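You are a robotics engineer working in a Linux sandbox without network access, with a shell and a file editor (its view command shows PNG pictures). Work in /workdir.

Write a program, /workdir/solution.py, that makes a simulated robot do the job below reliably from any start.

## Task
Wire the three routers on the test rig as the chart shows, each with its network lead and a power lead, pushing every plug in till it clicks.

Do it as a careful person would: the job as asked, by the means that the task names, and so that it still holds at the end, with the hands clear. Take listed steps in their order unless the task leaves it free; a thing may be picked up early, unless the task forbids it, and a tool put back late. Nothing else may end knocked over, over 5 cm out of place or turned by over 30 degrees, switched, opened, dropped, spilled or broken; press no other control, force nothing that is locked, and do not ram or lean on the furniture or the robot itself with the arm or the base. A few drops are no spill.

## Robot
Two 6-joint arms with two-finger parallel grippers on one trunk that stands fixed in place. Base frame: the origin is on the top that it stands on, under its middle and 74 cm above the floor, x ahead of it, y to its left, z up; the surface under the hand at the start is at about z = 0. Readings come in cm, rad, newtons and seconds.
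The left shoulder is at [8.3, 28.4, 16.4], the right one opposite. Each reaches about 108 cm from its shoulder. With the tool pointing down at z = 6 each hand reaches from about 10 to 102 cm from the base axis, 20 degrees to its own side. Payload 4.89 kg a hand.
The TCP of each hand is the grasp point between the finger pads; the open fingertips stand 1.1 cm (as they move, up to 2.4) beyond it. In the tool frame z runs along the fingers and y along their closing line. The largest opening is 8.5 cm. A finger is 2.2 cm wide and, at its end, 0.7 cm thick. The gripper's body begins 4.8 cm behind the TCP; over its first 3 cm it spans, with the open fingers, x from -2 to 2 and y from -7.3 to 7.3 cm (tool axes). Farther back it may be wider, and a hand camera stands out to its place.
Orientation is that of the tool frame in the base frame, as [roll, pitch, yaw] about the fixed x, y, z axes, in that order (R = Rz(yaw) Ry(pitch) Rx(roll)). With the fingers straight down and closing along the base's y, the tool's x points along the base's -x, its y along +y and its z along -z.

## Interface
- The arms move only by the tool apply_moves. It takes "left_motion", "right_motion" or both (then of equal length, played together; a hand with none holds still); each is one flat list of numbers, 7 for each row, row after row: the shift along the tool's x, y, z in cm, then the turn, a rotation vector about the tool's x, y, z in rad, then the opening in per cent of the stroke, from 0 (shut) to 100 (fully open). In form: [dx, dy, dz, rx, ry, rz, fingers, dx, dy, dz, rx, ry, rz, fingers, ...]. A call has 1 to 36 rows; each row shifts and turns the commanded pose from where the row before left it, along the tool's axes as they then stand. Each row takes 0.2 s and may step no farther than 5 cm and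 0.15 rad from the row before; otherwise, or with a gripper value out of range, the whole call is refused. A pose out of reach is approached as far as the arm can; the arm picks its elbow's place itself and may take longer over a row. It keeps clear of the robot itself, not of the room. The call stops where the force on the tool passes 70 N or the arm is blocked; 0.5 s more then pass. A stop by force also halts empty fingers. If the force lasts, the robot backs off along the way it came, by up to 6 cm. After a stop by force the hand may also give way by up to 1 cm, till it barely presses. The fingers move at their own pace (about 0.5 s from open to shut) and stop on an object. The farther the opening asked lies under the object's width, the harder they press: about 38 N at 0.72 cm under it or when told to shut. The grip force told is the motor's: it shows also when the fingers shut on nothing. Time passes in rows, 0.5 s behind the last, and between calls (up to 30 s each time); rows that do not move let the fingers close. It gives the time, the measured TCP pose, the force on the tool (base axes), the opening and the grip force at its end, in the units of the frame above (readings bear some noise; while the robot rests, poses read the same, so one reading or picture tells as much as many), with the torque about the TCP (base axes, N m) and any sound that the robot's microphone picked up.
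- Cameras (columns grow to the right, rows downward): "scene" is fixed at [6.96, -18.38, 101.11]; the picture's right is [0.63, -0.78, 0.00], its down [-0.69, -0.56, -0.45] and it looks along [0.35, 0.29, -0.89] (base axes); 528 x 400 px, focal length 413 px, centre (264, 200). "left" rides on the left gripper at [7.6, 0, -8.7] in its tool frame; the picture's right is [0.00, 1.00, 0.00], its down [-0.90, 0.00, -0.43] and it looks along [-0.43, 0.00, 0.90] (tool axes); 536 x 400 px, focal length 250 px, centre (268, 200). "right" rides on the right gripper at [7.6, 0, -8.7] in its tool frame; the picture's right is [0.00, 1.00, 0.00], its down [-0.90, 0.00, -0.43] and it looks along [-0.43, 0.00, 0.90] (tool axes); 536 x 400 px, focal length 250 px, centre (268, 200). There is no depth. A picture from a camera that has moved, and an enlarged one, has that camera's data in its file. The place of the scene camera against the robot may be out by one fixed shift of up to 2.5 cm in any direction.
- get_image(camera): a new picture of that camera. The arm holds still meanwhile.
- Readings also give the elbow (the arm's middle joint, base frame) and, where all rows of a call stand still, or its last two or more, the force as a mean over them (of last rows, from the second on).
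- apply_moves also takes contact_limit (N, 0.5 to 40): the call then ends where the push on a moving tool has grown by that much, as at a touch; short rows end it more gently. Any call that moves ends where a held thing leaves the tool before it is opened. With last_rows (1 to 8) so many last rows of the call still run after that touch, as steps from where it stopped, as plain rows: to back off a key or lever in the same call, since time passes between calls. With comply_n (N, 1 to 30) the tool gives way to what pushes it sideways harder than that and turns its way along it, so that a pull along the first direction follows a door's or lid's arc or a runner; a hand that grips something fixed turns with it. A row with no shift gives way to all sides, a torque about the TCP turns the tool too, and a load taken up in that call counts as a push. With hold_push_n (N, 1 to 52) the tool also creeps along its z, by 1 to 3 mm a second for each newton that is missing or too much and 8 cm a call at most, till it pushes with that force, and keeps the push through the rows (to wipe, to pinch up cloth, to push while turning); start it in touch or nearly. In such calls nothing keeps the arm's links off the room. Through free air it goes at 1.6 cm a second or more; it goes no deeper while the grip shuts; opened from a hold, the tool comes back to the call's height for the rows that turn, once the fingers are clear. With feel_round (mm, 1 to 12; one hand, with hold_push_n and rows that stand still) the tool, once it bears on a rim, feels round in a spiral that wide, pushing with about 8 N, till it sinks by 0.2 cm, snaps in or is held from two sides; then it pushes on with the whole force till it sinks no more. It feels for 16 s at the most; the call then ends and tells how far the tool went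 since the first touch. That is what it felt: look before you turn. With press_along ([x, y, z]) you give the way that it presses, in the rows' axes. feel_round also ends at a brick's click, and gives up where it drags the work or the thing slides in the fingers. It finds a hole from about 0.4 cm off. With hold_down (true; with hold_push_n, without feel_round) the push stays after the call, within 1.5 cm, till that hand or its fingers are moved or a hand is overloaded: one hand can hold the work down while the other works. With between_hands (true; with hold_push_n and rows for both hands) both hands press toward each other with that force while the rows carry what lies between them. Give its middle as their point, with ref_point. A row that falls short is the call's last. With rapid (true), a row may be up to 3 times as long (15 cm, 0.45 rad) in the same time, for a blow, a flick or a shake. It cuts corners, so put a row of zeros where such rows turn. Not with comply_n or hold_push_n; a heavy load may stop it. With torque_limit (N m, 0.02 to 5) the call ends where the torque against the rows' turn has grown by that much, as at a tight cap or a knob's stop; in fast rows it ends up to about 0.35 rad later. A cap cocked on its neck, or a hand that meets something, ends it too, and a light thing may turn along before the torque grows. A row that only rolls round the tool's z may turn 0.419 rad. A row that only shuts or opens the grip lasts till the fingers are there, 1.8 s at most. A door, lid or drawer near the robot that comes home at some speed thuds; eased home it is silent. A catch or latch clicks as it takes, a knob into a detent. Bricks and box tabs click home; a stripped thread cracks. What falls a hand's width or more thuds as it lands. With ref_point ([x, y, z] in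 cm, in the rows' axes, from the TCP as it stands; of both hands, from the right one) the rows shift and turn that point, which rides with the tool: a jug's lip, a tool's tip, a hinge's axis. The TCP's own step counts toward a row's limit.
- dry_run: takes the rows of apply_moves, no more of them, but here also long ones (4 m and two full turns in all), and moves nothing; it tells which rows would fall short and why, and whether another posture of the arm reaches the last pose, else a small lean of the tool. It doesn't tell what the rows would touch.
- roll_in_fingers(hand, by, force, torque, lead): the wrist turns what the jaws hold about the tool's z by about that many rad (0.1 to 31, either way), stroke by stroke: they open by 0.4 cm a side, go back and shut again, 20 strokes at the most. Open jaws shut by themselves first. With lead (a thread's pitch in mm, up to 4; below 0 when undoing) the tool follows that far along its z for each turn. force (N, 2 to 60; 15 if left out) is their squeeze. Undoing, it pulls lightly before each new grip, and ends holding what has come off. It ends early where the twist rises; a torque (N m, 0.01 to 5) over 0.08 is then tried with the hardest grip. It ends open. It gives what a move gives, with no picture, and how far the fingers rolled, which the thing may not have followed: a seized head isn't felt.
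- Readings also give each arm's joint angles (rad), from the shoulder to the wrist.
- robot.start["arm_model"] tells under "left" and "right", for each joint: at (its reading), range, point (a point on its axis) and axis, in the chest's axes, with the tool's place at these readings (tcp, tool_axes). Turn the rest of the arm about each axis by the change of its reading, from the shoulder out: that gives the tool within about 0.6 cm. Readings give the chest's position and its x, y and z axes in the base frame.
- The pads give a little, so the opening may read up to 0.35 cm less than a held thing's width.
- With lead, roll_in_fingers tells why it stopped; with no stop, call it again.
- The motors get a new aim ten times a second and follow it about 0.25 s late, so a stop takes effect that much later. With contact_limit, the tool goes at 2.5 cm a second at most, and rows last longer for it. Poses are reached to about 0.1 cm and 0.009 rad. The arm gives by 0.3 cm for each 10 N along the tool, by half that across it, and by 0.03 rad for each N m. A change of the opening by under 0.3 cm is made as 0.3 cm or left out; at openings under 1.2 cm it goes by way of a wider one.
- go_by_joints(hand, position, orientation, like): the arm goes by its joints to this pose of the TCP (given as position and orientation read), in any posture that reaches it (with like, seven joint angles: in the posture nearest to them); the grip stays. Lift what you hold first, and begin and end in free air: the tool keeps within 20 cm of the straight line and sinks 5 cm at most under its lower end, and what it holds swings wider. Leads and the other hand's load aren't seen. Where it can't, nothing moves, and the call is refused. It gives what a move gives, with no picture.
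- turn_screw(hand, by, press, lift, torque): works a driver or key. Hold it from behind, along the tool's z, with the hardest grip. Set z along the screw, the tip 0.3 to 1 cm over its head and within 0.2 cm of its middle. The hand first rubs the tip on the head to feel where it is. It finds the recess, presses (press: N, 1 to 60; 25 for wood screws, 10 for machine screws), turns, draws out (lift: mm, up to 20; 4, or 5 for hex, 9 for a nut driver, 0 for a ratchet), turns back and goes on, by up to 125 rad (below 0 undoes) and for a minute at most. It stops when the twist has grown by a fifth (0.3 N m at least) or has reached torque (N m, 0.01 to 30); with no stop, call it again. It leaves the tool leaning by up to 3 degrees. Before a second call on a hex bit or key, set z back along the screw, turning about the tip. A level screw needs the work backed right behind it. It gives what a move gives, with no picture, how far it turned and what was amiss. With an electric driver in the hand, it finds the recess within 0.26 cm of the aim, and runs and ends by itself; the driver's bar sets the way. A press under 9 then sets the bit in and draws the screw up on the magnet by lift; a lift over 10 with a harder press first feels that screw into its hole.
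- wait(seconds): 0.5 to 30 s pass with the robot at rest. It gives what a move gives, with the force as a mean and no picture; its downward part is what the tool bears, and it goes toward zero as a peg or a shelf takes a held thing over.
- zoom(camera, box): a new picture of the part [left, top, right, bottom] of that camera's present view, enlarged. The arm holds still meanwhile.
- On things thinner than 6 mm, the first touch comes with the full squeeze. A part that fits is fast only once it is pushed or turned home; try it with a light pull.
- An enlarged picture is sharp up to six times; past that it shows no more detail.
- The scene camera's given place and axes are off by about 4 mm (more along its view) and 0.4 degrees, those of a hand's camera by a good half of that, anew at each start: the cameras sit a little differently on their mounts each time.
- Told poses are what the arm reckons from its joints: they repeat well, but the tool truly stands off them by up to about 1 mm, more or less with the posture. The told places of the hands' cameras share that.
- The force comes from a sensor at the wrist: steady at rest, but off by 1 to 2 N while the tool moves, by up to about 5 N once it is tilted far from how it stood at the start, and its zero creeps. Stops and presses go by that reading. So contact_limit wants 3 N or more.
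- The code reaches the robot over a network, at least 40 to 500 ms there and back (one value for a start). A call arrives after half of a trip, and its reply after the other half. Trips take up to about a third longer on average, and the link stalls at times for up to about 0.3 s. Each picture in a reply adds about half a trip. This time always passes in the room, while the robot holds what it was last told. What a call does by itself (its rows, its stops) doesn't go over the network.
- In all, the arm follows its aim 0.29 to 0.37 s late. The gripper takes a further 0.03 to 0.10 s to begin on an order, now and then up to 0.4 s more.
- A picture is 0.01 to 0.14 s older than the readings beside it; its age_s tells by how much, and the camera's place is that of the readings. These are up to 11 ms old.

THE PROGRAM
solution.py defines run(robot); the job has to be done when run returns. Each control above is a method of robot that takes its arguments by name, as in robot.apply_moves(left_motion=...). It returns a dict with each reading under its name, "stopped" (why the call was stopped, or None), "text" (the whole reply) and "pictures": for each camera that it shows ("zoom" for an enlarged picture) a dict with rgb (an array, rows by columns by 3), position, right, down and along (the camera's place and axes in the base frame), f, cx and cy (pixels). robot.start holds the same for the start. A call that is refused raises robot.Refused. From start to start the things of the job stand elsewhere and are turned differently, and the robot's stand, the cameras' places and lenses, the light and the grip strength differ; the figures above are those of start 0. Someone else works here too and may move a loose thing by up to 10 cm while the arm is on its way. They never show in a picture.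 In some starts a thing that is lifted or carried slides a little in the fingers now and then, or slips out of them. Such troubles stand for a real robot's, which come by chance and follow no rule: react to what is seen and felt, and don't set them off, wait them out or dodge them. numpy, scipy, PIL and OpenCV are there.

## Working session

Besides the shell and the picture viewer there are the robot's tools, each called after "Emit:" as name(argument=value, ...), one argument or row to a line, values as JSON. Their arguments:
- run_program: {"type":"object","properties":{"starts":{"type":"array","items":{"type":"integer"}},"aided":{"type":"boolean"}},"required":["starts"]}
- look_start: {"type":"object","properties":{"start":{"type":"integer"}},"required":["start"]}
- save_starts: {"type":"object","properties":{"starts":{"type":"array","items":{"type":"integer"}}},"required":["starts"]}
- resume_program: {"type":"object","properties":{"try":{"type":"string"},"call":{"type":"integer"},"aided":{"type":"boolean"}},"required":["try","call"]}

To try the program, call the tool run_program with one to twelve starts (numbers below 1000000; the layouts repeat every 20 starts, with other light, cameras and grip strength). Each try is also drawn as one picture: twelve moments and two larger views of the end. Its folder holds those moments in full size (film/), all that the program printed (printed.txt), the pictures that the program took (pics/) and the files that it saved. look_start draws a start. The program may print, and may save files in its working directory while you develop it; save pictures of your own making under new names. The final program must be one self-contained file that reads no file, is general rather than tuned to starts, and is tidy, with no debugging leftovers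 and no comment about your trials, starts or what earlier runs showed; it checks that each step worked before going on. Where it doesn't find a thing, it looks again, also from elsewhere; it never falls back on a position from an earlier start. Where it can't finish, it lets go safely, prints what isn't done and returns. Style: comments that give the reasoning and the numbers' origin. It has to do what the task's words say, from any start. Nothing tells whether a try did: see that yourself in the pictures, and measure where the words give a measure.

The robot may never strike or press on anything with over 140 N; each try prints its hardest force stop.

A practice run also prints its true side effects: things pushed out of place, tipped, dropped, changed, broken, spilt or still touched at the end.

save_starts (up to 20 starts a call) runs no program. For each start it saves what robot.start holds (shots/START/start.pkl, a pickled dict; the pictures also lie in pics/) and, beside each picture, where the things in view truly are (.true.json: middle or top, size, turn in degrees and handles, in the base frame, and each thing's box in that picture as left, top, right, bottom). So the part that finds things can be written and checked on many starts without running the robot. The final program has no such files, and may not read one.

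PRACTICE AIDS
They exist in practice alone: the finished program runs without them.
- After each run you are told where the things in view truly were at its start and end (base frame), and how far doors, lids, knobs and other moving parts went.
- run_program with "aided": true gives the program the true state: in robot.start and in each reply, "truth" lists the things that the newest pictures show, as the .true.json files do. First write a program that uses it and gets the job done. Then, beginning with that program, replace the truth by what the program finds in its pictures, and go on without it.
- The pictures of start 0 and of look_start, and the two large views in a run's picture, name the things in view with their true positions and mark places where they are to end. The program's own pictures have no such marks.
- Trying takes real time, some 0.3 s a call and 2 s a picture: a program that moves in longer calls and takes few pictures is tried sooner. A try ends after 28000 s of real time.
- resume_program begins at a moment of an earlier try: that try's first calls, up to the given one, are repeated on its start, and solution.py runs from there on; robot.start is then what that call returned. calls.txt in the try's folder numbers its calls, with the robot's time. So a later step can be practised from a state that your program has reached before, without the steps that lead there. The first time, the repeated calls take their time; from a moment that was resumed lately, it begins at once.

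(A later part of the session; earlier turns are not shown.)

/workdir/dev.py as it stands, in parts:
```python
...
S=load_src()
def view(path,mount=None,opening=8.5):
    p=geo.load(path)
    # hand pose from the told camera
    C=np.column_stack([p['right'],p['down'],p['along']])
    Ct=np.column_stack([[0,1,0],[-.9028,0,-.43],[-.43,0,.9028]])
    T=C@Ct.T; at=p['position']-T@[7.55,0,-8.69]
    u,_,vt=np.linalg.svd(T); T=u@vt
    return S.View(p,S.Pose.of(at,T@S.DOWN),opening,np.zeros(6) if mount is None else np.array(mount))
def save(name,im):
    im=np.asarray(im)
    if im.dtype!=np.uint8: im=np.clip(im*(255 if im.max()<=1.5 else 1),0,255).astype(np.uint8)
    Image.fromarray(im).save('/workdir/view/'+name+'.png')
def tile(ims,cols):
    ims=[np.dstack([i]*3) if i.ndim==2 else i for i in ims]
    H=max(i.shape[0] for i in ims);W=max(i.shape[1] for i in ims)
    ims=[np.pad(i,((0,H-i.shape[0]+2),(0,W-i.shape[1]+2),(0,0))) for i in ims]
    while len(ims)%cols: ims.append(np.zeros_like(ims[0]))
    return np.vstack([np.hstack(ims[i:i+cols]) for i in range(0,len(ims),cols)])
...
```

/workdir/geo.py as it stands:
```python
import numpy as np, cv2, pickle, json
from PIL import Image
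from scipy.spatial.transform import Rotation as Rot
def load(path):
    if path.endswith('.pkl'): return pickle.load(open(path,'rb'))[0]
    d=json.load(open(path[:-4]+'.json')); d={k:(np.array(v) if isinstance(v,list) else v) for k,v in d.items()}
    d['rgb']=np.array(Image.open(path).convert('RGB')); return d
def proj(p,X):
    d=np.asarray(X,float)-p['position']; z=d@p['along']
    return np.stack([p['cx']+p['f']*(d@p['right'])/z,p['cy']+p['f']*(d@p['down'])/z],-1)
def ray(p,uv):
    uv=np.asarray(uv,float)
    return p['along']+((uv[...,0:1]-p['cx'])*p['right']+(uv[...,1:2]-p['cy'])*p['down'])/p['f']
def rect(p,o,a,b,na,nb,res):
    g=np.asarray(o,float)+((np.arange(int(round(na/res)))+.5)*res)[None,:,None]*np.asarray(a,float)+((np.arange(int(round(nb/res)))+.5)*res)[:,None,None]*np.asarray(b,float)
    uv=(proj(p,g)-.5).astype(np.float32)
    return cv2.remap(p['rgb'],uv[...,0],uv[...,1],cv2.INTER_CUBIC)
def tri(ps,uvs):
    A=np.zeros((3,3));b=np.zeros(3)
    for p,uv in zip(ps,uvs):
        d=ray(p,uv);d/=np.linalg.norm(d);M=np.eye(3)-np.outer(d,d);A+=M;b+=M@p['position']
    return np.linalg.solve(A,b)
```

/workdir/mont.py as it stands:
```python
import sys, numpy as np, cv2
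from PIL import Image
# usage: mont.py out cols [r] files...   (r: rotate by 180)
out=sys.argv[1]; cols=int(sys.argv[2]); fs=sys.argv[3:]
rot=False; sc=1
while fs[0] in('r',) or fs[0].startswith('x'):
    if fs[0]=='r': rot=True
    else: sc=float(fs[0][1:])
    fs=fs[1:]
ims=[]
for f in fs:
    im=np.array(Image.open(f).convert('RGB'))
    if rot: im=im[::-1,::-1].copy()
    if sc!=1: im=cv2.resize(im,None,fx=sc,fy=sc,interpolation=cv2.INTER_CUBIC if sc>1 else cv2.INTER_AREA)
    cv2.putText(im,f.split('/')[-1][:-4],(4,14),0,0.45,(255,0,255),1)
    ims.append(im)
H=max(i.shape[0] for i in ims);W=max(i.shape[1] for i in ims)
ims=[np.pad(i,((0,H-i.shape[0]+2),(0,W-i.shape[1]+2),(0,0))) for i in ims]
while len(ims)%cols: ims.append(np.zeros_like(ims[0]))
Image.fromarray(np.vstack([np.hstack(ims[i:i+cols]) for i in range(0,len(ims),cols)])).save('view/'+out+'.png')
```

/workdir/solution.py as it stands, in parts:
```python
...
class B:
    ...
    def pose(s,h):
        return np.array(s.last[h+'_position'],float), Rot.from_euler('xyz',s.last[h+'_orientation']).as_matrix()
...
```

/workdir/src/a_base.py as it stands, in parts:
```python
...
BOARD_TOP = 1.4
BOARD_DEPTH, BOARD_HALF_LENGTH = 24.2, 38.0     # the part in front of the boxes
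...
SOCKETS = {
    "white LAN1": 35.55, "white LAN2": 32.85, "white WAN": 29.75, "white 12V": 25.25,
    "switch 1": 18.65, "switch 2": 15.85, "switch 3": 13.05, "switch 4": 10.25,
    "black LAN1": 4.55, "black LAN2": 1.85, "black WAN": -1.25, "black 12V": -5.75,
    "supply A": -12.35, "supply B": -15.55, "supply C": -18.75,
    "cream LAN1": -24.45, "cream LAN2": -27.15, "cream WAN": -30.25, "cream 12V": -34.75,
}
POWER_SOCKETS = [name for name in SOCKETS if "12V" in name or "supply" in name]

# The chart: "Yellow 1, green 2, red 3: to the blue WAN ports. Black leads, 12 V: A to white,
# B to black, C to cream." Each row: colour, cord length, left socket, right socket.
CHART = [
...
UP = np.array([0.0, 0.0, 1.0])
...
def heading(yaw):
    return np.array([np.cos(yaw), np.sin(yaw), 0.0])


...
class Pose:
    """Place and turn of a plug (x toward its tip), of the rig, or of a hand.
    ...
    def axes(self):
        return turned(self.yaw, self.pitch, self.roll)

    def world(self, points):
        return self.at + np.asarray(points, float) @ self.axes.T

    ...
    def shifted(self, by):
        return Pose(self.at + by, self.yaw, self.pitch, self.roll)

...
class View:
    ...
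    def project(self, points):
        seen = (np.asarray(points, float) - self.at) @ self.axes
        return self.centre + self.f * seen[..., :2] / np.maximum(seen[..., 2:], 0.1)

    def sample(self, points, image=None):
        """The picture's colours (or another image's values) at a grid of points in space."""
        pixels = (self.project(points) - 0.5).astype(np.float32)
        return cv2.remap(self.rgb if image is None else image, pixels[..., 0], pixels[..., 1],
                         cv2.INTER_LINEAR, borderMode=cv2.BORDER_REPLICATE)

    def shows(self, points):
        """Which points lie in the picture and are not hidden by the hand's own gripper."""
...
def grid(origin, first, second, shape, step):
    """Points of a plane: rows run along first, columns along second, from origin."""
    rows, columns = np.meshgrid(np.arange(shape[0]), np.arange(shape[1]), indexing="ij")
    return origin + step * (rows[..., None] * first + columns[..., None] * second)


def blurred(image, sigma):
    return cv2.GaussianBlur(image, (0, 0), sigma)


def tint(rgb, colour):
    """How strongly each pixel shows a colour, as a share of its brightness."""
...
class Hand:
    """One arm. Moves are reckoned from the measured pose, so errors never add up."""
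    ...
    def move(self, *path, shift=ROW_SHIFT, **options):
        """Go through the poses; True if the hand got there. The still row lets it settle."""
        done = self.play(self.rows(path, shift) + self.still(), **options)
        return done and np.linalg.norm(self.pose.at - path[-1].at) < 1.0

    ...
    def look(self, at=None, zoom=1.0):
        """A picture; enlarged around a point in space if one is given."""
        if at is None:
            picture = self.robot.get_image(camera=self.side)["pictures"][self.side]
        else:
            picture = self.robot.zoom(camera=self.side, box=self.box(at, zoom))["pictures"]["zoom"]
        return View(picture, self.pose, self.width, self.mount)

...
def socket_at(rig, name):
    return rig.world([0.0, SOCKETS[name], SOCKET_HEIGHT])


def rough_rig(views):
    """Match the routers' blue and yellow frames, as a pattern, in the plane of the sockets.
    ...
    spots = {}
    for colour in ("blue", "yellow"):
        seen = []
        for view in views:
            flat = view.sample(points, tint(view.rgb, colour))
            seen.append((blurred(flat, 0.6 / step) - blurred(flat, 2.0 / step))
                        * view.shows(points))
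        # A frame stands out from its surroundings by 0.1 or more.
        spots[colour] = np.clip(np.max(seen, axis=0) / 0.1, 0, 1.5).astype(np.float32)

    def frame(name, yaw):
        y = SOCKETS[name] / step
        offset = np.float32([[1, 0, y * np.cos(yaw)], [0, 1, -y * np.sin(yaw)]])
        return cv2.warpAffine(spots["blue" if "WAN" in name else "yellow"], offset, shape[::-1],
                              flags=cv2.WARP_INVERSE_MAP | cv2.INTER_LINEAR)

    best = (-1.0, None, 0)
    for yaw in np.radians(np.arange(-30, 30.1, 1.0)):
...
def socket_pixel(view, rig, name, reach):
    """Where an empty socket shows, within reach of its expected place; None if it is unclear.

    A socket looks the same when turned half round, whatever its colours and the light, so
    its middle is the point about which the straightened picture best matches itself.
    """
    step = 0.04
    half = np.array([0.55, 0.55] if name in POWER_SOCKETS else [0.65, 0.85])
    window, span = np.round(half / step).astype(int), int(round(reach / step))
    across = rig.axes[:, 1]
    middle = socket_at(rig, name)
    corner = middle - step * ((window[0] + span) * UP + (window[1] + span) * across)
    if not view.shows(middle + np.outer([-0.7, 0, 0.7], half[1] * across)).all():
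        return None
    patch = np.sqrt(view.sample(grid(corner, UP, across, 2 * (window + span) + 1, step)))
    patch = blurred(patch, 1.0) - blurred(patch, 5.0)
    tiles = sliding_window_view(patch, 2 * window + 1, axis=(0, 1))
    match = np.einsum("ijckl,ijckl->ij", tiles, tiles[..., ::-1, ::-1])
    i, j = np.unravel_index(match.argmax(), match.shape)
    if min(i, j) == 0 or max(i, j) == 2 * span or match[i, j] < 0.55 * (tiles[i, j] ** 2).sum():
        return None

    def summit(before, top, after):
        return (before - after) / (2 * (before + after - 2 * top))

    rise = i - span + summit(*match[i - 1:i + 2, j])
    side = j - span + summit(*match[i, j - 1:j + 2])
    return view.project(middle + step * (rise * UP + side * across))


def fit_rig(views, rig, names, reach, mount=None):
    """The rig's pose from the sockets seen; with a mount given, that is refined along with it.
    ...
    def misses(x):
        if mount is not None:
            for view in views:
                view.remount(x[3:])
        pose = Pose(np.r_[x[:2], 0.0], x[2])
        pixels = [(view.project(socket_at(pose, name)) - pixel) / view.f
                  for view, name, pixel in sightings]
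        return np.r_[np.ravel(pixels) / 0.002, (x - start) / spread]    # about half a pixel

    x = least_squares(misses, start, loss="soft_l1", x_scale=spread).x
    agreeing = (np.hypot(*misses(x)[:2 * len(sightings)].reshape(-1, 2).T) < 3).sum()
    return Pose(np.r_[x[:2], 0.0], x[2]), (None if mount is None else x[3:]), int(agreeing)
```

```bash
cd /workdir; cat > src/d_job.py <<'E'


# ---------------------------------------------------------------- the job
class Unfinished(Exception):
    """The job cannot go on."""


class Job:
    def __init__(self, robot):
        self.robot = robot
        self.left, self.right = self.hands = Hand(robot, "left"), Hand(robot, "right")
        self.rig = None

    # ------------------------------------------------------------ getting ready
    def park(self, hand):
        """High and out on its own side, where the other arm has the whole rig to itself."""
        place = Pose(np.array([36.0, hand.sign * 45.0, 37.0]))
        if np.linalg.norm(hand.pose.at - place.at) > 2.0:
            rise = max(0.0, SAFE_HEIGHT - hand.pose.at[2])
            hand.move(hand.pose.shifted(rise * UP), place)

    def take(self, hand):
        """Clear the way for this hand."""
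        self.park(self.right if hand is self.left else self.left)
        return hand

    def find_rig(self):
        views = []
        for hand, x, y in ((self.left, 31, 8), (self.right, 31, -14), (self.left, 38, 28),
                           (self.right, 38, -32), (self.left, 22, 0), (self.right, 45, -5)):
            self.take(hand).move(Pose(np.array([x, y, 26.0]), 0.0, 0.45))
            views.append(hand.look())
            self.rig, routers = rough_rig(views)
            if routers == 3 or (routers == 2 and len(views) >= 4):
                return
        raise Unfinished("the rig was not found")

    def calibrate(self, hand):
        """Find how the camera really sits on the hand, from the sockets seen from six sides."""
        self.take(hand)
        network = [name for name in SOCKETS if name not in POWER_SOCKETS]
        for along in (4.0 + 4.0 * hand.sign, 14.0, -4.0):
            views = []
            for yaw, lean, back, above in ((0, 0.65, 10, 9), (0.75, 0.3, 8, 8), (0, 0, 3, 8),
                                           (-0.75, 0.3, 8, 8), (0, 0.35, 9, 9), (0, 0, 9, 7.5)):
                at = np.array([0, along, SOCKET_HEIGHT + above]) - back * heading(yaw)
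                hand.move(self.rig * Pose(at, yaw, lean))
                views.append(hand.look())
            rig = self.rig
            for names, reach in ((network, 1.0), (SOCKETS, 0.4)):
                rig, mount, agreeing = fit_rig(views, rig, names, reach, hand.mount)
            print(hand.side, agreeing, rig.at.round(2), np.degrees(rig.yaw).round(2), mount.round(4))
            if agreeing >= 18:
                self.rig, hand.mount = rig, mount
                return
        raise Unfinished("the sockets could not be made out")


SAFE_HEIGHT = 16.0


def run(robot):
    job = Job(robot)
    for hand in job.hands:
        hand.move(Pose(np.r_[hand.pose.at[:2], 37.0], hand.pose.yaw, hand.pose.pitch))
    job.park(job.left)
    job.find_rig()
    for hand in job.hands[::-1]:
        job.calibrate(hand)
E
cat > build.sh <<'E'
cd /workdir; cat src/[a-y]_*.py > solution.py; if [ -n "$1" ]; then cat src/z_$1.py >> solution.py; fi; python -m py_compile solution.py
E
sh build.sh
```

```text
(no output)
```

Emit:
run_program(
  starts=[0,1,13,18],
)

```text
start 0: the program ran to its end; ended at 49 s after 32 calls; force stops 0; side effects: none; picture: runs/016_start0/film.png
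truly, at the start (base frame, cm): yellow network lead middle [38.4, 18.8, 1.7]; yellow network plug middle [38.4, 36.0, 2.0], turned 0.0 degrees; yellow network plug middle [38.4, 1.5, 2.0], turned -180.0 degrees; green network lead middle [35.2, -1.3, 1.7]; green network plug middle [35.2, 17.5, 2.0], turned 0.0 degrees; green network plug middle [35.2, -20.0, 2.0], turned -180.0 degrees; red network lead middle [32.0, 5.7, 1.7]; red network plug middle [32.0, 35.5, 2.0], turned 0.0 degrees; red network plug middle [32.0, -24.0, 2.0], turned -180.0 degrees; black power lead middle [28.7, 10.8, 1.6]; black power plug middle [28.8, 36.8, 2.0], turned 0.0 degrees; black power plug middle [28.8, -15.3, 2.0], turned 180.0 degrees; black power lead middle [25.5, 0.7, 1.6]; black power plug middle [25.6, 26.8, 2.0], turned 0.0 degrees; black power plug middle [25.6, -25.3, 2.0], turned 180.0 degrees; black power lead middle [22.6, 7.8, 1.6]
truly, at the end (base frame, cm): yellow network lead middle [38.4, 18.8, 1.7]; yellow network plug middle [38.4, 36.0, 2.0], turned 0.0 degrees; yellow network plug middle [38.4, 1.5, 2.0], turned -180.0 degrees; green network lead middle [35.2, -1.3, 1.7]; green network plug middle [35.2, 17.5, 2.0], turned 0.0 degrees; green network plug middle [35.2, -20.0, 2.0], turned -180.0 degrees; red network lead middle [32.0, 5.7, 1.7]; red network plug middle [32.0, 35.5, 2.0], turned 0.0 degrees; red network plug middle [32.0, -24.0, 2.0], turned -180.0 degrees; black power lead middle [28.7, 10.8, 1.6]; black power plug middle [28.8, -15.3, 2.0], turned 180.0 degrees; black power lead middle [25.5, 0.7, 1.6]; black power plug middle [25.6, 26.8, 2.0], turned 0.0 degrees; black power plug middle [25.6, -25.3, 2.0], turned 180.0 degrees; black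 power lead middle [22.6, 7.8, 1.6]; black power plug middle [22.6, 33.8, 2.0], turned 0.0 degrees
right 54 [44.95  5.79  0.  ] 0.02 [ 0.0719 -0.2836  0.2349  0.0007 -0.0029 -0.0032]
left 48 [44.97  5.85  0.  ] -0.15 [ 0.2655 -0.056  -0.3181  0.002  -0.0009  0.0005]

start 1: the program ran to its end; ended at 80 s after 46 calls; force stops 0; side effects: none; picture: runs/016_start1/film.png
truly, at the start (base frame, cm): yellow network lead middle [33.5, 9.9, 1.7]; yellow network plug middle [33.8, 27.2, 2.0], turned -1.0 degrees; yellow network plug middle [33.1, -7.3, 2.0], turned 179.0 degrees; green network lead middle [29.9, -10.0, 1.7]; green network plug middle [30.3, 8.7, 2.0], turned -1.0 degrees; green network plug middle [29.5, -28.8, 2.0], turned 179.0 degrees; red network lead middle [26.9, -3.0, 1.7]; red network plug middle [27.4, 26.8, 2.0], turned -1.0 degrees; red network plug middle [26.2, -32.7, 2.0], turned 179.0 degrees; black power lead middle [23.7, 2.1, 1.6]; black power plug middle [24.3, 28.2, 2.0], turned -1.0 degrees; black power plug middle [23.2, -24.0, 2.0], turned 179.0 degrees; black power lead middle [20.3, -7.8, 1.6]; black power plug middle [20.9, 18.2, 2.0], turned -1.0 degrees; black power plug middle [19.8, -33.9, 2.0], turned 179.0 degrees; black power lead middle [17.5, -0.8, 1.6]
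truly, at the end (base frame, cm): yellow network lead middle [33.5, 9.9, 1.7]; yellow network plug middle [33.8, 27.2, 2.0], turned -1.0 degrees; yellow network plug middle [33.1, -7.3, 2.0], turned 179.0 degrees; green network lead middle [29.9, -10.0, 1.7]; green network plug middle [30.3, 8.7, 2.0], turned -1.0 degrees; green network plug middle [29.5, -28.8, 2.0], turned 179.0 degrees; red network lead middle [26.9, -3.0, 1.7]; red network plug middle [27.4, 26.8, 2.0], turned -1.0 degrees; red network plug middle [26.2, -32.7, 2.0], turned 179.0 degrees; black power lead middle [23.7, 2.1, 1.6]; black power plug middle [24.3, 28.2, 2.0], turned -1.0 degrees; black power plug middle [23.2, -24.0, 2.0], turned 179.0 degrees; black power lead middle [20.3, -7.8, 1.6]; black power plug middle [20.9, 18.2, 2.0], turned -1.0 degrees; black power plug middle [19.8, -33.9, 2.0], turned 179.0 degrees; black power lead middle [17.5, -0.8, 1.6]
right 14 [39.92 -2.75  0.  ] 0.13 [-0.1804 -0.6332  0.175  -0.0024  0.0256  0.0315]
right 32 [39.87 -3.33  0.  ] -1.41 [-0.2203 -0.408   0.0269 -0.0257 -0.002   0.0011]
left 49 [39.74 -3.26  0.  ] -1.35 [-0.1223  0.0053 -0.4706  0.003  -0.002  -0.0021]

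start 13: the program ran to its end; ended at 62 s after 34 calls; force stops 0; side effects: none; picture: runs/016_start13/film.png
truly, at the start (base frame, cm): yellow network lead middle [33.0, 0.1, 1.7]; yellow network plug middle [32.9, 17.4, 2.0], turned 1.0 degrees; yellow network plug middle [33.2, -17.1, 2.0], turned -179.0 degrees; green network lead middle [30.0, -19.9, 1.7]; green network plug middle [29.8, -1.1, 2.0], turned 1.0 degrees; green network plug middle [30.2, -38.6, 2.0], turned -179.0 degrees; red network lead middle [26.8, -12.9, 1.7]; red network plug middle [26.5, 16.8, 2.0], turned 1.0 degrees; red network plug middle [27.0, -42.7, 2.0], turned -179.0 degrees; black power lead middle [23.4, -7.9, 1.6]; black power plug middle [23.3, 18.1, 2.0], turned 1.0 degrees; black power plug middle [23.7, -34.0, 2.0], turned -179.0 degrees; black power lead middle [20.3, -18.0, 1.6]; black power plug middle [20.1, 8.1, 2.0], turned 1.0 degrees; black power plug middle [20.6, -44.1, 2.0], turned -179.0 degrees; black power lead middle [17.3, -11.0, 1.6]
truly, at the end (base frame, cm): yellow network lead middle [33.0, 0.1, 1.7]; yellow network plug middle [32.9, 17.4, 2.0], turned 1.0 degrees; yellow network plug middle [33.2, -17.1, 2.0], turned -179.0 degrees; green network lead middle [30.0, -19.9, 1.7]; green network plug middle [29.8, -1.1, 2.0], turned 1.0 degrees; green network plug middle [30.2, -38.6, 2.0], turned -179.0 degrees; red network lead middle [26.8, -12.9, 1.7]; red network plug middle [26.5, 16.8, 2.0], turned 1.0 degrees; red network plug middle [27.0, -42.7, 2.0], turned -179.0 degrees; black power lead middle [23.4, -7.9, 1.6]; black power plug middle [23.3, 18.1, 2.0], turned 1.0 degrees; black power plug middle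 [23.7, -34.0, 2.0], turned -179.0 degrees; black power lead middle [20.3, -18.0, 1.6]; black power plug middle [20.1, 8.1, 2.0], turned 1.0 degrees; black power plug middle [20.6, -44.1, 2.0], turned -179.0 degrees; black power lead middle [17.3, -11.0, 1.6]
right 51 [ 39.71 -12.69   0.  ] 0.58 [ 0.2075 -0.1798  0.2121 -0.0004 -0.0009  0.0004]
left 47 [ 39.74 -12.76   0.  ] 0.5 [ 1.284e-01  5.030e-02  4.159e-01 -4.000e-04 -4.000e-04  1.300e-03]

start 18: the program ran to its end; ended at 61 s after 32 calls; force stops 0; side effects: none; picture: runs/016_start18/film.png
truly, at the start (base frame, cm): yellow network lead middle [37.8, 19.2, 1.7]; yellow network plug middle [37.8, 36.4, 2.0], turned 0.0 degrees; yellow network plug middle [37.8, 1.9, 2.0], turned -180.0 degrees; green network lead middle [34.6, -0.8, 1.7]; green network plug middle [34.6, 17.9, 2.0], turned 0.0 degrees; green network plug middle [34.6, -19.6, 2.0], turned -180.0 degrees; red network lead middle [31.4, 6.2, 1.7]; red network plug middle [31.4, 35.9, 2.0], turned 0.0 degrees; black power lead middle [28.1, 11.2, 1.6]; black power plug middle [28.2, 37.2, 2.0], turned 0.0 degrees; black power lead middle [24.9, 1.2, 1.6]; black power plug middle [25.0, 27.2, 2.0], turned 0.0 degrees; black power lead middle [22.0, 8.2, 1.6]; black power plug middle [22.0, 34.2, 2.0], turned 0.0 degrees; wiring chart middle [64.9, 3.8, 14.8], turned -89.0 degrees; router test rig middle [38.2, 6.2, 4.1], turned -90.0 degrees
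truly, at the end (base frame, cm): yellow network lead middle [37.8, 19.2, 1.7]; yellow network plug middle [37.8, 36.4, 2.0], turned 0.0 degrees; yellow network plug middle [37.8, 1.9, 2.0], turned -180.0 degrees; green network lead middle [34.6, -0.8, 1.7]; green network plug middle [34.6, 17.9, 2.0], turned 0.0 degrees; green network plug middle [34.6, -19.6, 2.0], turned -180.0 degrees; red network lead middle [31.4, 6.2, 1.7]; red network plug middle [31.4, 35.9, 2.0], turned 0.0 degrees; red network plug middle [31.4, -23.6, 2.0], turned -180.0 degrees; black power lead middle [28.1, 11.2, 1.6]; black power plug middle [28.2, 37.2, 2.0], turned 0.0 degrees; black power plug middle [28.2, -14.9, 2.0], turned -180.0 degrees; black power lead middle [24.9, 1.2, 1.6]; black power plug middle [25.0, 27.2, 2.0], turned 0.0 degrees; black power plug middle [25.0, -24.9, 2.0], turned -180.0 degrees; black power lead middle [22.0, 8.2, 1.6]
right 52 [44.36  6.23  0.  ] -0.03 [ 0.0595  0.0175  0.5179 -0.0029  0.003   0.0022]
left 47 [44.36  6.31  0.  ] -0.08 [-0.0178  0.1616  0.4056 -0.0042  0.0007 -0.0007]
```

```bash
cd /workdir; cat runs/016_start1/calls.txt | tr '\n' ';'; ls runs/016_start1/pics | grep png | tr '\n' ' '; cat > t1.py <<'E'
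from dev import *
fs=sorted(glob.glob('runs/016_start1/pics/*_right.png'))[1:]
rig=S.Pose(np.array([39.76,-3.26,0]),np.radians(-1.35))
for f in fs:
    v=view(f); o=[]
    for n in S.SOCKETS:
        if np.linalg.norm(S.socket_at(rig,n)-v.at)<36:
            p=S.socket_pixel(v,rig,n,0.9)
            if p is not None: o.append((n[:1]+n[-3:],*(p-v.project(S.socket_at(rig,n))).round(1).tolist()))
    print(f[-14:],v.hand_pose.at,round(v.hand_pose.yaw,2),round(v.hand_pose.pitch,2),json.load(open(f[:-4]+'.json')).get('age_s'),o)
E
python t1.py; python mont.py a 3 r $(ls runs/016_start1/pics/*_right.png | sed -n 2,7p)
```

```text
1 1.4 s apply_moves;2 2.7 s apply_moves;3 5.4 s apply_moves;4 8.2 s apply_moves;5 11.3 s apply_moves;6 11.6 s get_image;7 15.7 s apply_moves;8 18.6 s apply_moves;9 18.9 s get_image;10 21.8 s apply_moves;11 22.2 s get_image;12 25.1 s apply_moves;13 25.4 s get_image;14 28.3 s apply_moves;15 28.6 s get_image;16 31.5 s apply_moves;17 31.8 s get_image;18 34.3 s apply_moves;19 34.6 s get_image;20 36.5 s apply_moves;21 36.9 s get_image;22 40.2 s apply_moves;23 40.5 s get_image;24 43.4 s apply_moves;25 43.7 s get_image;26 46.6 s apply_moves;27 46.9 s get_image;28 49.8 s apply_moves;29 50.1 s get_image;30 52.6 s apply_moves;31 52.9 s get_image;32 54.8 s apply_moves;33 55.2 s get_image;34 61.0 s apply_moves;35 64.5 s apply_moves;36 64.8 s get_image;37 68.0 s apply_moves;38 68.3 s get_image;39 71.2 s apply_moves;40 71.5 s get_image;41 74.4 s apply_moves;42 74.7 s get_image;43 77.2 s apply_moves;44 77.5 s get_image;45 79.4 s apply_moves;46 79.8 s get_image;000_left.png 000_right.png 000_scene.png 008_left.png 012_right.png 014_right.png 017_right.png 019_right.png 022_right.png 024_right.png 027_right.png 029_right.png 032_right.png 034_right.png 037_right.png 039_right.png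 042_right.png 046_left.png 049_left.png 051_left.png 054_left.png 056_left.png 059_left.png /012_right.png [ 30.91 -13.99  25.98] 0.01 0.45 0.134 [('bAN1', 1.3, -1.0), ('bAN2', 1.2, -0.9), ('bWAN', 1.3, -0.8), ('sy A', 1.5, -0.5), ('sy B', 1.8, -0.4), ('sy C', 2.0, -0.2), ('cAN1', 2.4, -0.1), ('cAN2', 3.0, -3.9)]
/014_right.png [30.23 -2.24 13.74] -0.03 0.65 0.107 [('sh 1', 1.4, -1.8), ('sh 2', 1.4, -1.8), ('sh 3', 1.3, -1.6), ('sh 4', 1.4, -1.5), ('bAN1', 1.5, -1.5), ('bAN2', 1.7, -1.4), ('bWAN', 1.9, -1.2), ('sy A', 3.0, -1.1), ('sy B', 3.4, -0.9), ('sy C', 3.9, -0.8)]
/017_right.png [34.07 -7.81 12.86] 0.71 0.31 0.123 [('sh 3', 0.7, -1.6), ('sh 4', 0.9, -1.5), ('bAN1', 1.1, -1.3), ('bAN2', 1.2, -1.2), ('bWAN', 1.3, -1.0), ('sy A', 3.1, 0.5), ('sy B', 4.2, 1.2)]
/019_right.png [37.25 -2.53 12.73] -0.03 0.0 0.106 [('sh 1', 0.6, -2.5), ('sh 2', 0.7, -2.4), ('sh 3', 0.8, -2.2), ('bAN1', 1.5, -1.8), ('bAN2', 1.8, -1.8), ('bWAN', 2.2, -1.5), ('sy A', 3.9, -1.1), ('sy B', 4.4, -0.9), ('sy C', 5.1, -0.8)]
/022_right.png [34.56  3.12 12.75] -0.79 0.3 0.112 [('sh 1', 1.1, -3.8), ('sh 2', 1.0, -3.4), ('sh 3', 1.1, -3.1), ('sh 4', 1.2, -2.8), ('bAN1', 1.4, -2.5), ('bAN2', 1.6, -2.4), ('bWAN', 1.7, -2.2), ('sy A', 2.2, -2.0)]
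/024_right.png [31.2  -2.34 13.8 ] -0.04 0.35 0.117 [('sh 1', 1.0, -2.1), ('sh 2', 1.0, -2.0), ('bAN1', 1.3, -1.7), ('bAN2', 1.4, -1.6), ('bWAN', 1.6, -1.5), ('b12V', 2.0, -1.4), ('sy B', 3.1, -1.0), ('sy C', 3.5, -0.9)]
/027_right.png [31.17 -2.24 12.24] -0.03 0.01 0.131 [('bAN1', 1.4, -2.4), ('bAN2', 1.6, -2.3), ('bWAN', 1.9, -2.2)]
/029_right.png [30.65 11.76 13.71] -0.03 0.65 0.131 [('wAN1', 1.8, -1.7), ('wAN2', 1.6, -1.6), ('wWAN', 1.5, -1.5), ('w12V', 1.4, -1.5), ('sh 1', 1.5, -1.2), ('sh 2', 1.6, -1.2), ('sh 3', 1.7, -1.0), ('sh 4', 1.9, -1.0), ('bAN1', 2.4, -1.0), ('bAN2', 2.7, -0.9), ('bWAN', 3.1, -0.9)]
/032_right.png [34.65  6.16 12.81] 0.72 0.3 0.104 [('w12V', 1.0, -1.7), ('sh 1', 1.1, -1.5), ('sh 2', 1.2, -1.3), ('sh 3', 1.4, -1.2), ('sh 4', 1.6, -1.0), ('bAN1', 2.3, -0.4), ('bAN2', 2.9, 0.0), ('bWAN', 3.8, 0.7)]
/034_right.png [37.72 11.44 12.72] -0.04 -0.0 0.12 [('wAN2', 1.1, -3.6), ('w12V', 1.3, -3.2), ('sh 1', 1.6, -2.8), ('sh 2', 1.8, -2.7), ('sh 3', 2.2, -2.6), ('sh 4', 2.4, -2.4), ('bAN2', -2.7, 2.9)]
/037_right.png [35.03 17.14 12.75] -0.79 0.3 0.136 [('wAN2', 0.9, -4.3), ('wWAN', 0.8, -3.7), ('w12V', 0.8, -3.2), ('sh 1', 1.0, -2.6), ('sh 2', 1.1, -2.5), ('sh 3', 1.3, -2.4), ('sh 4', 1.4, -2.3), ('bAN1', 0.2, 4.3), ('bAN2', 0.4, 4.0)]
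/039_right.png [31.63 11.73 13.86] -0.03 0.35 0.118 [('wAN1', 1.1, -2.6), ('wAN2', 1.1, -2.5), ('sh 1', 1.3, -2.1), ('sh 2', 1.5, -2.0), ('sh 3', 1.6, -1.9), ('sh 4', 1.8, -1.8), ('bWAN', 3.1, -1.5)]
/042_right.png [31.72 11.76 12.28] -0.04 0.01 0.109 [('sh 1', 1.6, -2.7), ('sh 2', 1.8, -2.6), ('sh 3', 2.0, -2.5), ('sh 4', 2.3, -2.5)]
```

View /workdir/view/a.png

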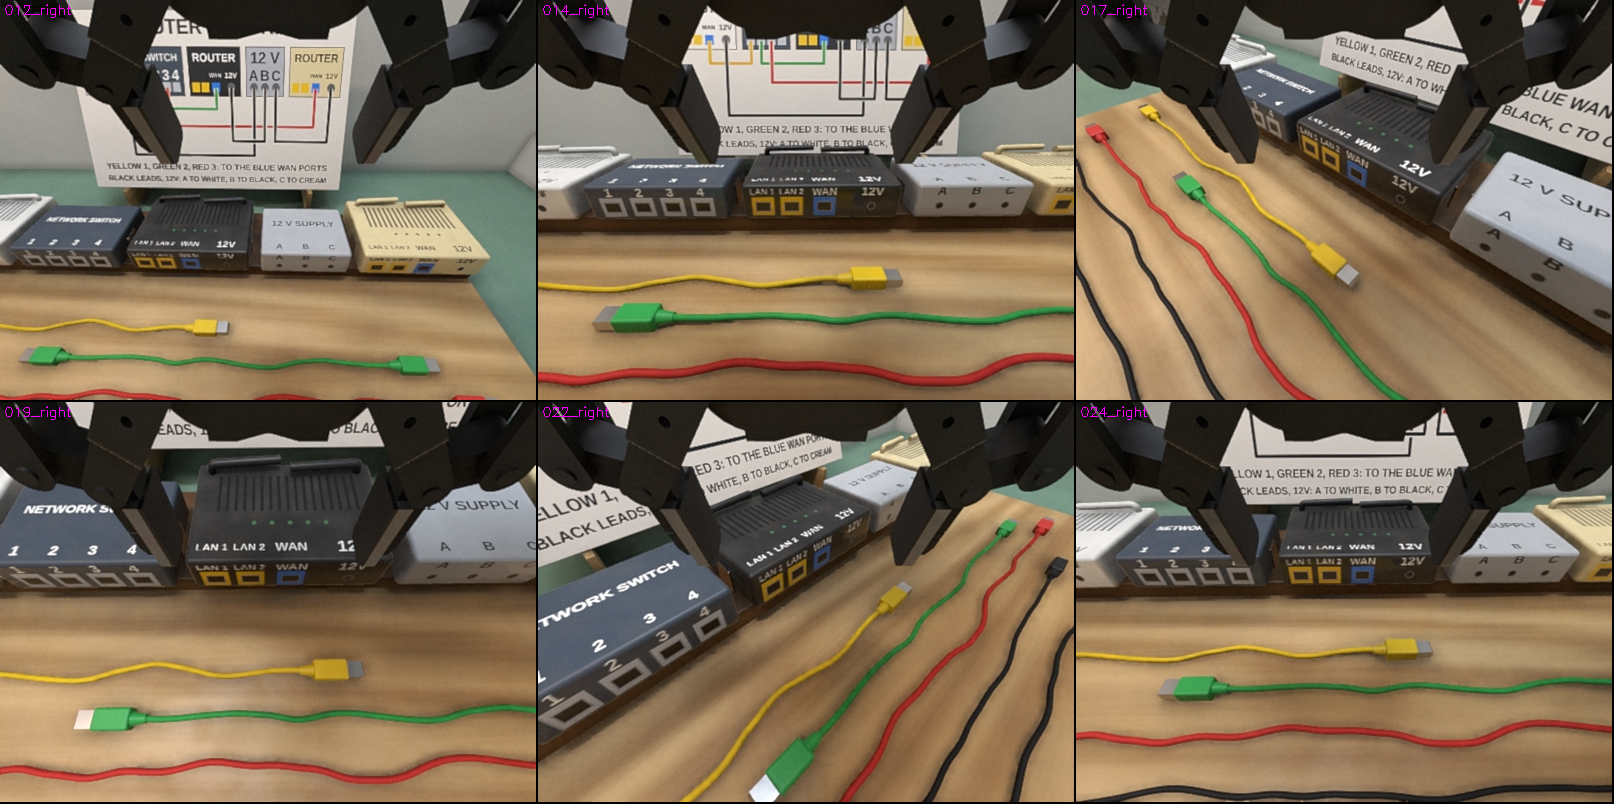

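```bash
cd /workdir; python - <<'E'
s=open('src/a_base.py').read()
s=s.replace('''        spots[colour] = np.clip(np.max(seen, axis=0) / 0.1, 0, 1.5).astype(np.float32)
''','''        spots[colour] = np.clip(np.max(seen, axis=0) / 0.1, 0, None).astype(np.float32)
''')
s=s.replace('''        pixels = [(view.project(socket_at(pose, name)) - pixel) / view.f
                  for view, name, pixel in sightings]
        return np.r_[np.ravel(pixels) / 0.002, (x - start) / spread]    # about half a pixel

    x = least_squares(misses, start, loss="soft_l1", x_scale=spread).x
    agreeing = (np.hypot(*misses(x)[:2 * len(sightings)].reshape(-1, 2).T) < 3).sum()
''','''        off = np.ravel([(view.project(socket_at(pose, name)) - pixel) / view.f
                        for view, name, pixel in sightings]) / 0.002    # about half a pixel
        return np.r_[off / (1 + off ** 2) ** 0.25, (x - start) / spread]    # strays count less

    x = least_squares(misses, start, x_scale=spread).x
    agreeing = (np.abs(misses(x)[:2 * len(sightings)]).reshape(-1, 2).max(axis=1) < 1.5).sum()
''')
s=s.replace('''POWER_SOCKETS = [name for name in SOCKETS if "12V" in name or "supply" in name]
''','''POWER_SOCKETS = [name for name in SOCKETS if "12V" in name or "supply" in name]
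NETWORK_SOCKETS = [name for name in SOCKETS if name not in POWER_SOCKETS]
WAN_SOCKETS = [name for name in SOCKETS if "WAN" in name]
''')
open('src/a_base.py','w').write(s)
s=open('src/d_job.py').read()
s=s.replace('''        network = [name for name in SOCKETS if name not in POWER_SOCKETS]
''','')
s=s.replace('''            for names, reach in ((network, 1.0), (SOCKETS, 0.4)):
''','''            # The blue ones first: the wall between two like sockets is symmetric as well.
            for names, reach in ((WAN_SOCKETS, 1.1), (NETWORK_SOCKETS, 0.65), (SOCKETS, 0.5),
                                 (SOCKETS, 0.3)):
''').replace('agreeing >= 18','agreeing >= 28')
open('src/d_job.py','w').write(s)
E
cat > t1.py <<'E'
from dev import *
import time
np.set_printoptions(precision=3)
for s in (0,1,13,18):
    R=sorted(glob.glob(f'runs/016_start{s}/pics/*_right.png'))[1:]; L=sorted(glob.glob(f'runs/016_start{s}/pics/*_left.png'))[1:]
    first=[view(L[0])]+([view(R[0])] if len(R)%6 else [])
    rig0,n=S.rough_rig(first); print(s,rig0.at,np.degrees(rig0.yaw),n)
    for fs in (R[len(R)%6:][:6],R[-6:],L[-6:]):
        t=time.time()
        vs=[view(f) for f in fs]; rig=rig0; o=[]
        for names,reach in ((S.WAN_SOCKETS, 1.1), (S.NETWORK_SOCKETS, 0.65), (S.SOCKETS, 0.5),(S.SOCKETS, 0.3)):
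            rig,m,a=S.fit_rig(vs,rig,names,reach,np.zeros(6)); o.append(a)
        print('  ',o,rig.at,round(np.degrees(rig.yaw),2),m[:3],m[3:]*1000,round(time.time()-t,1))
E
python t1.py
```

```text
0 [45.4  5.4  0. ] 0.0 3
   [6, 36, 53, 53] [44.945  5.785  0.   ] 0.01 [ 0.071 -0.285  0.234] [ 0.699 -2.947 -3.176] 1.0
   [6, 36, 53, 53] [44.945  5.785  0.   ] 0.01 [ 0.071 -0.285  0.234] [ 0.699 -2.947 -3.176] 1.0
   [1, 33, 49, 48] [44.972  5.85   0.   ] -0.15 [ 0.266 -0.065 -0.317] [ 1.578 -0.966  0.556] 1.0
1 [40.2 -2.8  0. ] -2.0 3
   [1, 1, 8, 11] [39.755 -2.643  0.   ] -2.26 [ 0.248 -0.669  0.412] [  7.817  -2.751 -11.673] 1.4
   [1, 3, 7, 9] [39.754 -3.035  0.   ] -1.61 [ 0.096 -0.722  0.687] [ 2.883 -3.171 -5.375] 1.5
   [1, 2, 4, 7] [39.755 -3.034  0.   ] -2.19 [-0.042 -0.916  0.051] [13.01   2.067  4.78 ] 1.3
13 [ 39.8 -12.8   0. ] 1.0 3
   [6, 32, 51, 51] [ 39.705 -12.694   0.   ] 0.58 [ 0.203 -0.171  0.213] [ 0.045 -0.703  0.39 ] 1.1
   [6, 32, 51, 51] [ 39.705 -12.694   0.   ] 0.58 [ 0.203 -0.171  0.213] [ 0.045 -0.703  0.39 ] 1.1
   [4, 35, 47, 47] [ 39.739 -12.757   0.   ] 0.5 [0.129 0.05  0.415] [-0.445 -0.396  1.337] 1.0
18 [44.   6.2  0. ] 0.0 3
   [6, 34, 51, 52] [44.359  6.228  0.   ] -0.02 [0.061 0.019 0.516] [-2.889  2.87   2.057] 1.1
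   [6, 34, 51, 52] [44.359  6.228  0.   ] -0.02 [0.061 0.019 0.516] [-2.889  2.87   2.057] 1.1
   [3, 32, 47, 48] [44.361  6.314  0.   ] -0.08 [-0.019  0.168  0.405] [-3.827  0.767 -0.714] 1.1
```

```bash
cd /workdir; python - <<'E'
s=open('src/a_base.py').read()
a=s.index('    patch = np.sqrt(view.sample('); b=s.index('    def summit')
s=s[:a]+'''    patch = np.sqrt(view.sample(grid(corner, UP, across, 2 * (window + span) + 1, step)))
    tiles = sliding_window_view(blurred(patch, 1.0) - blurred(patch, 5.0), 2 * window + 1,
                                axis=(0, 1))
    match = np.einsum("ijckl,ijckl->ij", tiles, tiles[..., ::-1, ::-1])
    plausible = np.ones(match.shape, bool)
    if name in NETWORK_SOCKETS:     # a dark hole with a lighter frame on all four sides
        shade = sliding_window_view(blurred(patch.max(axis=-1), 2.0), 2 * window + 1)
        rows, columns = window
        plausible = (shade[..., [0, -1, rows, rows], [columns, columns, 0, -1]].min(axis=-1)
                     > 1.04 * shade[..., rows, columns])
    i, j = np.unravel_index((match * plausible).argmax(), match.shape)
    if (min(i, j) == 0 or max(i, j) == 2 * span or match[i, j] < 0.5 * (tiles[i, j] ** 2).sum()
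            or match[i, j] < match[i - 1:i + 2, j - 1:j + 2].max()):
        return None

'''+s[b:]
open('src/a_base.py','w').write(s)
s=open('t1.py').read().replace("(S.WAN_SOCKETS, 1.1), (S.NETWORK_SOCKETS, 0.65), (S.SOCKETS, 0.5),(S.SOCKETS, 0.3)","(S.NETWORK_SOCKETS, 1.2), (S.NETWORK_SOCKETS, 0.6),(S.SOCKETS, 0.3)")
open('t1.py','w').write(s)
E
python t1.py
```

```text
0 [45.4  5.4  0. ] 0.0 3
   [33, 35, 53] [44.945  5.786  0.   ] 0.02 [ 0.07  -0.285  0.234] [ 0.678 -2.892 -3.212] 1.6
   [33, 35, 53] [44.945  5.786  0.   ] 0.02 [ 0.07  -0.285  0.234] [ 0.678 -2.892 -3.212] 1.5
   [32, 36, 48] [44.972  5.85   0.   ] -0.15 [ 0.266 -0.065 -0.317] [ 1.575 -0.967  0.548] 1.6
1 [40.2 -2.8  0. ] -2.0 3
   [26, 35, 51] [39.787 -3.133  0.   ] -1.07 [-0.014  0.079 -0.143] [-2.706 -0.81  -0.247] 1.5
   [32, 45, 51] [39.834 -3.142  0.   ] -0.99 [-0.033  0.092 -0.137] [-2.187 -0.084 -0.911] 2.0
   [32, 36, 49] [39.737 -3.257  0.   ] -1.36 [-0.119  0.001 -0.47 ] [ 2.899 -2.115 -2.016] 1.7
13 [ 39.8 -12.8   0. ] 1.0 3
   [33, 32, 51] [ 39.705 -12.694   0.   ] 0.59 [ 0.201 -0.17   0.214] [ 0.099 -0.62   0.332] 1.6
   [33, 32, 51] [ 39.705 -12.694   0.   ] 0.59 [ 0.201 -0.17   0.214] [ 0.099 -0.62   0.332] 1.6
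   [35, 35, 47] [ 39.74  -12.758   0.   ] 0.51 [0.127 0.05  0.416] [-0.419 -0.351  1.303] 1.6
18 [44.   6.2  0. ] 0.0 3
   [34, 33, 53] [44.357  6.229  0.   ] -0.03 [0.057 0.015 0.518] [-3.046  3.088  2.132] 1.7
   [34, 33, 53] [44.357  6.229  0.   ] -0.03 [0.057 0.015 0.518] [-3.046  3.088  2.132] 1.8
   [34, 35, 48] [44.362  6.312  0.   ] -0.08 [-0.019  0.167  0.405] [-3.884  0.744 -0.729] 1.7
```

```bash
cd /workdir; sed -i 's/            # The blue ones first: the wall between two like sockets is symmetric as well.\n//' src/d_job.py; python - <<'E'
s=open('src/d_job.py').read()
a=s.index('            # The blue ones first'); b=s.index('                rig, mount, agreeing')
s=s[:a]+'''            for names, reach in ((NETWORK_SOCKETS, 1.2), (NETWORK_SOCKETS, 0.6), (SOCKETS, 0.3)):
'''+s[b:]
open('src/d_job.py','w').write(s)
s=open('src/a_base.py').read().replace('''WAN_SOCKETS = [name for name in SOCKETS if "WAN" in name]
''','')
open('src/a_base.py','w').write(s)
E
cat > src/b_leads.py <<'E'


# ---------------------------------------------------------------- finding plugs and cords
COLOURS = ("yellow", "green", "red", "black")
PLUG_HEIGHT, BODY_HALF_LENGTH, RELIEF_END, CORD_RADIUS = 1.2, 1.25, 2.35, 0.22
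LYING_HEIGHT = BOARD_TOP + PLUG_HEIGHT / 2


@dataclass
class Kind:
    """A plug's measures; its own frame lies in the middle of its body."""
    width: float
    tip: float          # how far ahead the metal ends
    nose_width: float
    nose_height: float


NETWORK, POWER = Kind(1.5, 2.55, 1.17, 0.8), Kind(1.2, 2.2, 0.55, 0.55)


def kind_of(colour):
    return POWER if colour == "black" else NETWORK


def likeness(view, rig, colour):
    """0 to 1 for each pixel: is this a lead of that colour? Judged against the bare board."""
    rgb = blurred(view.rgb, 0.7)
    spots = grid(rig.world([-BOARD_DEPTH, -BOARD_HALF_LENGTH, BOARD_TOP]), *rig.axes.T[:2],
                 (96, 304), 0.25)
    bare = view.sample(spots, rgb)[view.shows(spots)]
    wood = np.median(bare if len(bare) > 20 else rgb.reshape(-1, 3), axis=0)
    if colour == "black":
        # Black plastic is dim and, even where it glints, grey; wood in shadow keeps its colour.
        def vividness(c):
            return 3 * c.max(axis=-1) - 2 * c.min(axis=-1)

        size = 2 * int(1.7 * view.f / (view.at[2] - BOARD_TOP)) + 1     # wider than any plug
        around = cv2.morphologyEx(blurred(vividness(rgb), 1.5), cv2.MORPH_CLOSE,
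                                  np.ones((size, size), np.uint8))
        margin = (0.6 - vividness(rgb) / np.maximum(around, 0.6 * vividness(wood))) / 0.3
    elif colour == "green":
        margin = (tint(rgb, colour) - 0.24) / 0.12      # the greenish table comes to 0.17
    else:
        gap = {"yellow": 0.12, "red": 0.22}[colour]     # half of what a plug in glare shows
        margin = (tint(rgb, colour) - tint(wood, colour) - gap) / gap
    return np.clip(0.5 + margin, 0, 1).astype(np.float32)
E
cat > t2.py <<'E'
from dev import *
RIG={1:(39.8,-3.2,-1.1),3:(39.6,-4.2,1.1),6:(45,-14.2,0),8:(44.9,-9.2,-1),13:(39.7,-12.7,.55),18:(44.36,6.3,0)}
def rigof(s): x,y,a=RIG[s]; return S.Pose(np.array([x,y,0]),np.radians(a))
if __name__=='__main__':
  ims=[]
  for s,f in ((1,'012_left'),(6,'017_right'),(13,'012_left'),(18,'012_left'),(18,'017_right'),(8,'012_left')):
    v=view(f'runs/015_start{s}/pics/{f}.png'); rig=rigof(s)
    o=np.zeros(v.rgb.shape)
    for c,col in zip(S.COLOURS,((255,255,0),(0,255,0),(255,0,0),(120,120,255))):
        o+=S.likeness(v,rig,c)[...,None]*np.array(col)
    ims.append(np.clip(o,0,255).astype(np.uint8)[::-1,::-1])
  save('a',tile(ims,3))
E
python t2.py
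```

```text
(no output)
```

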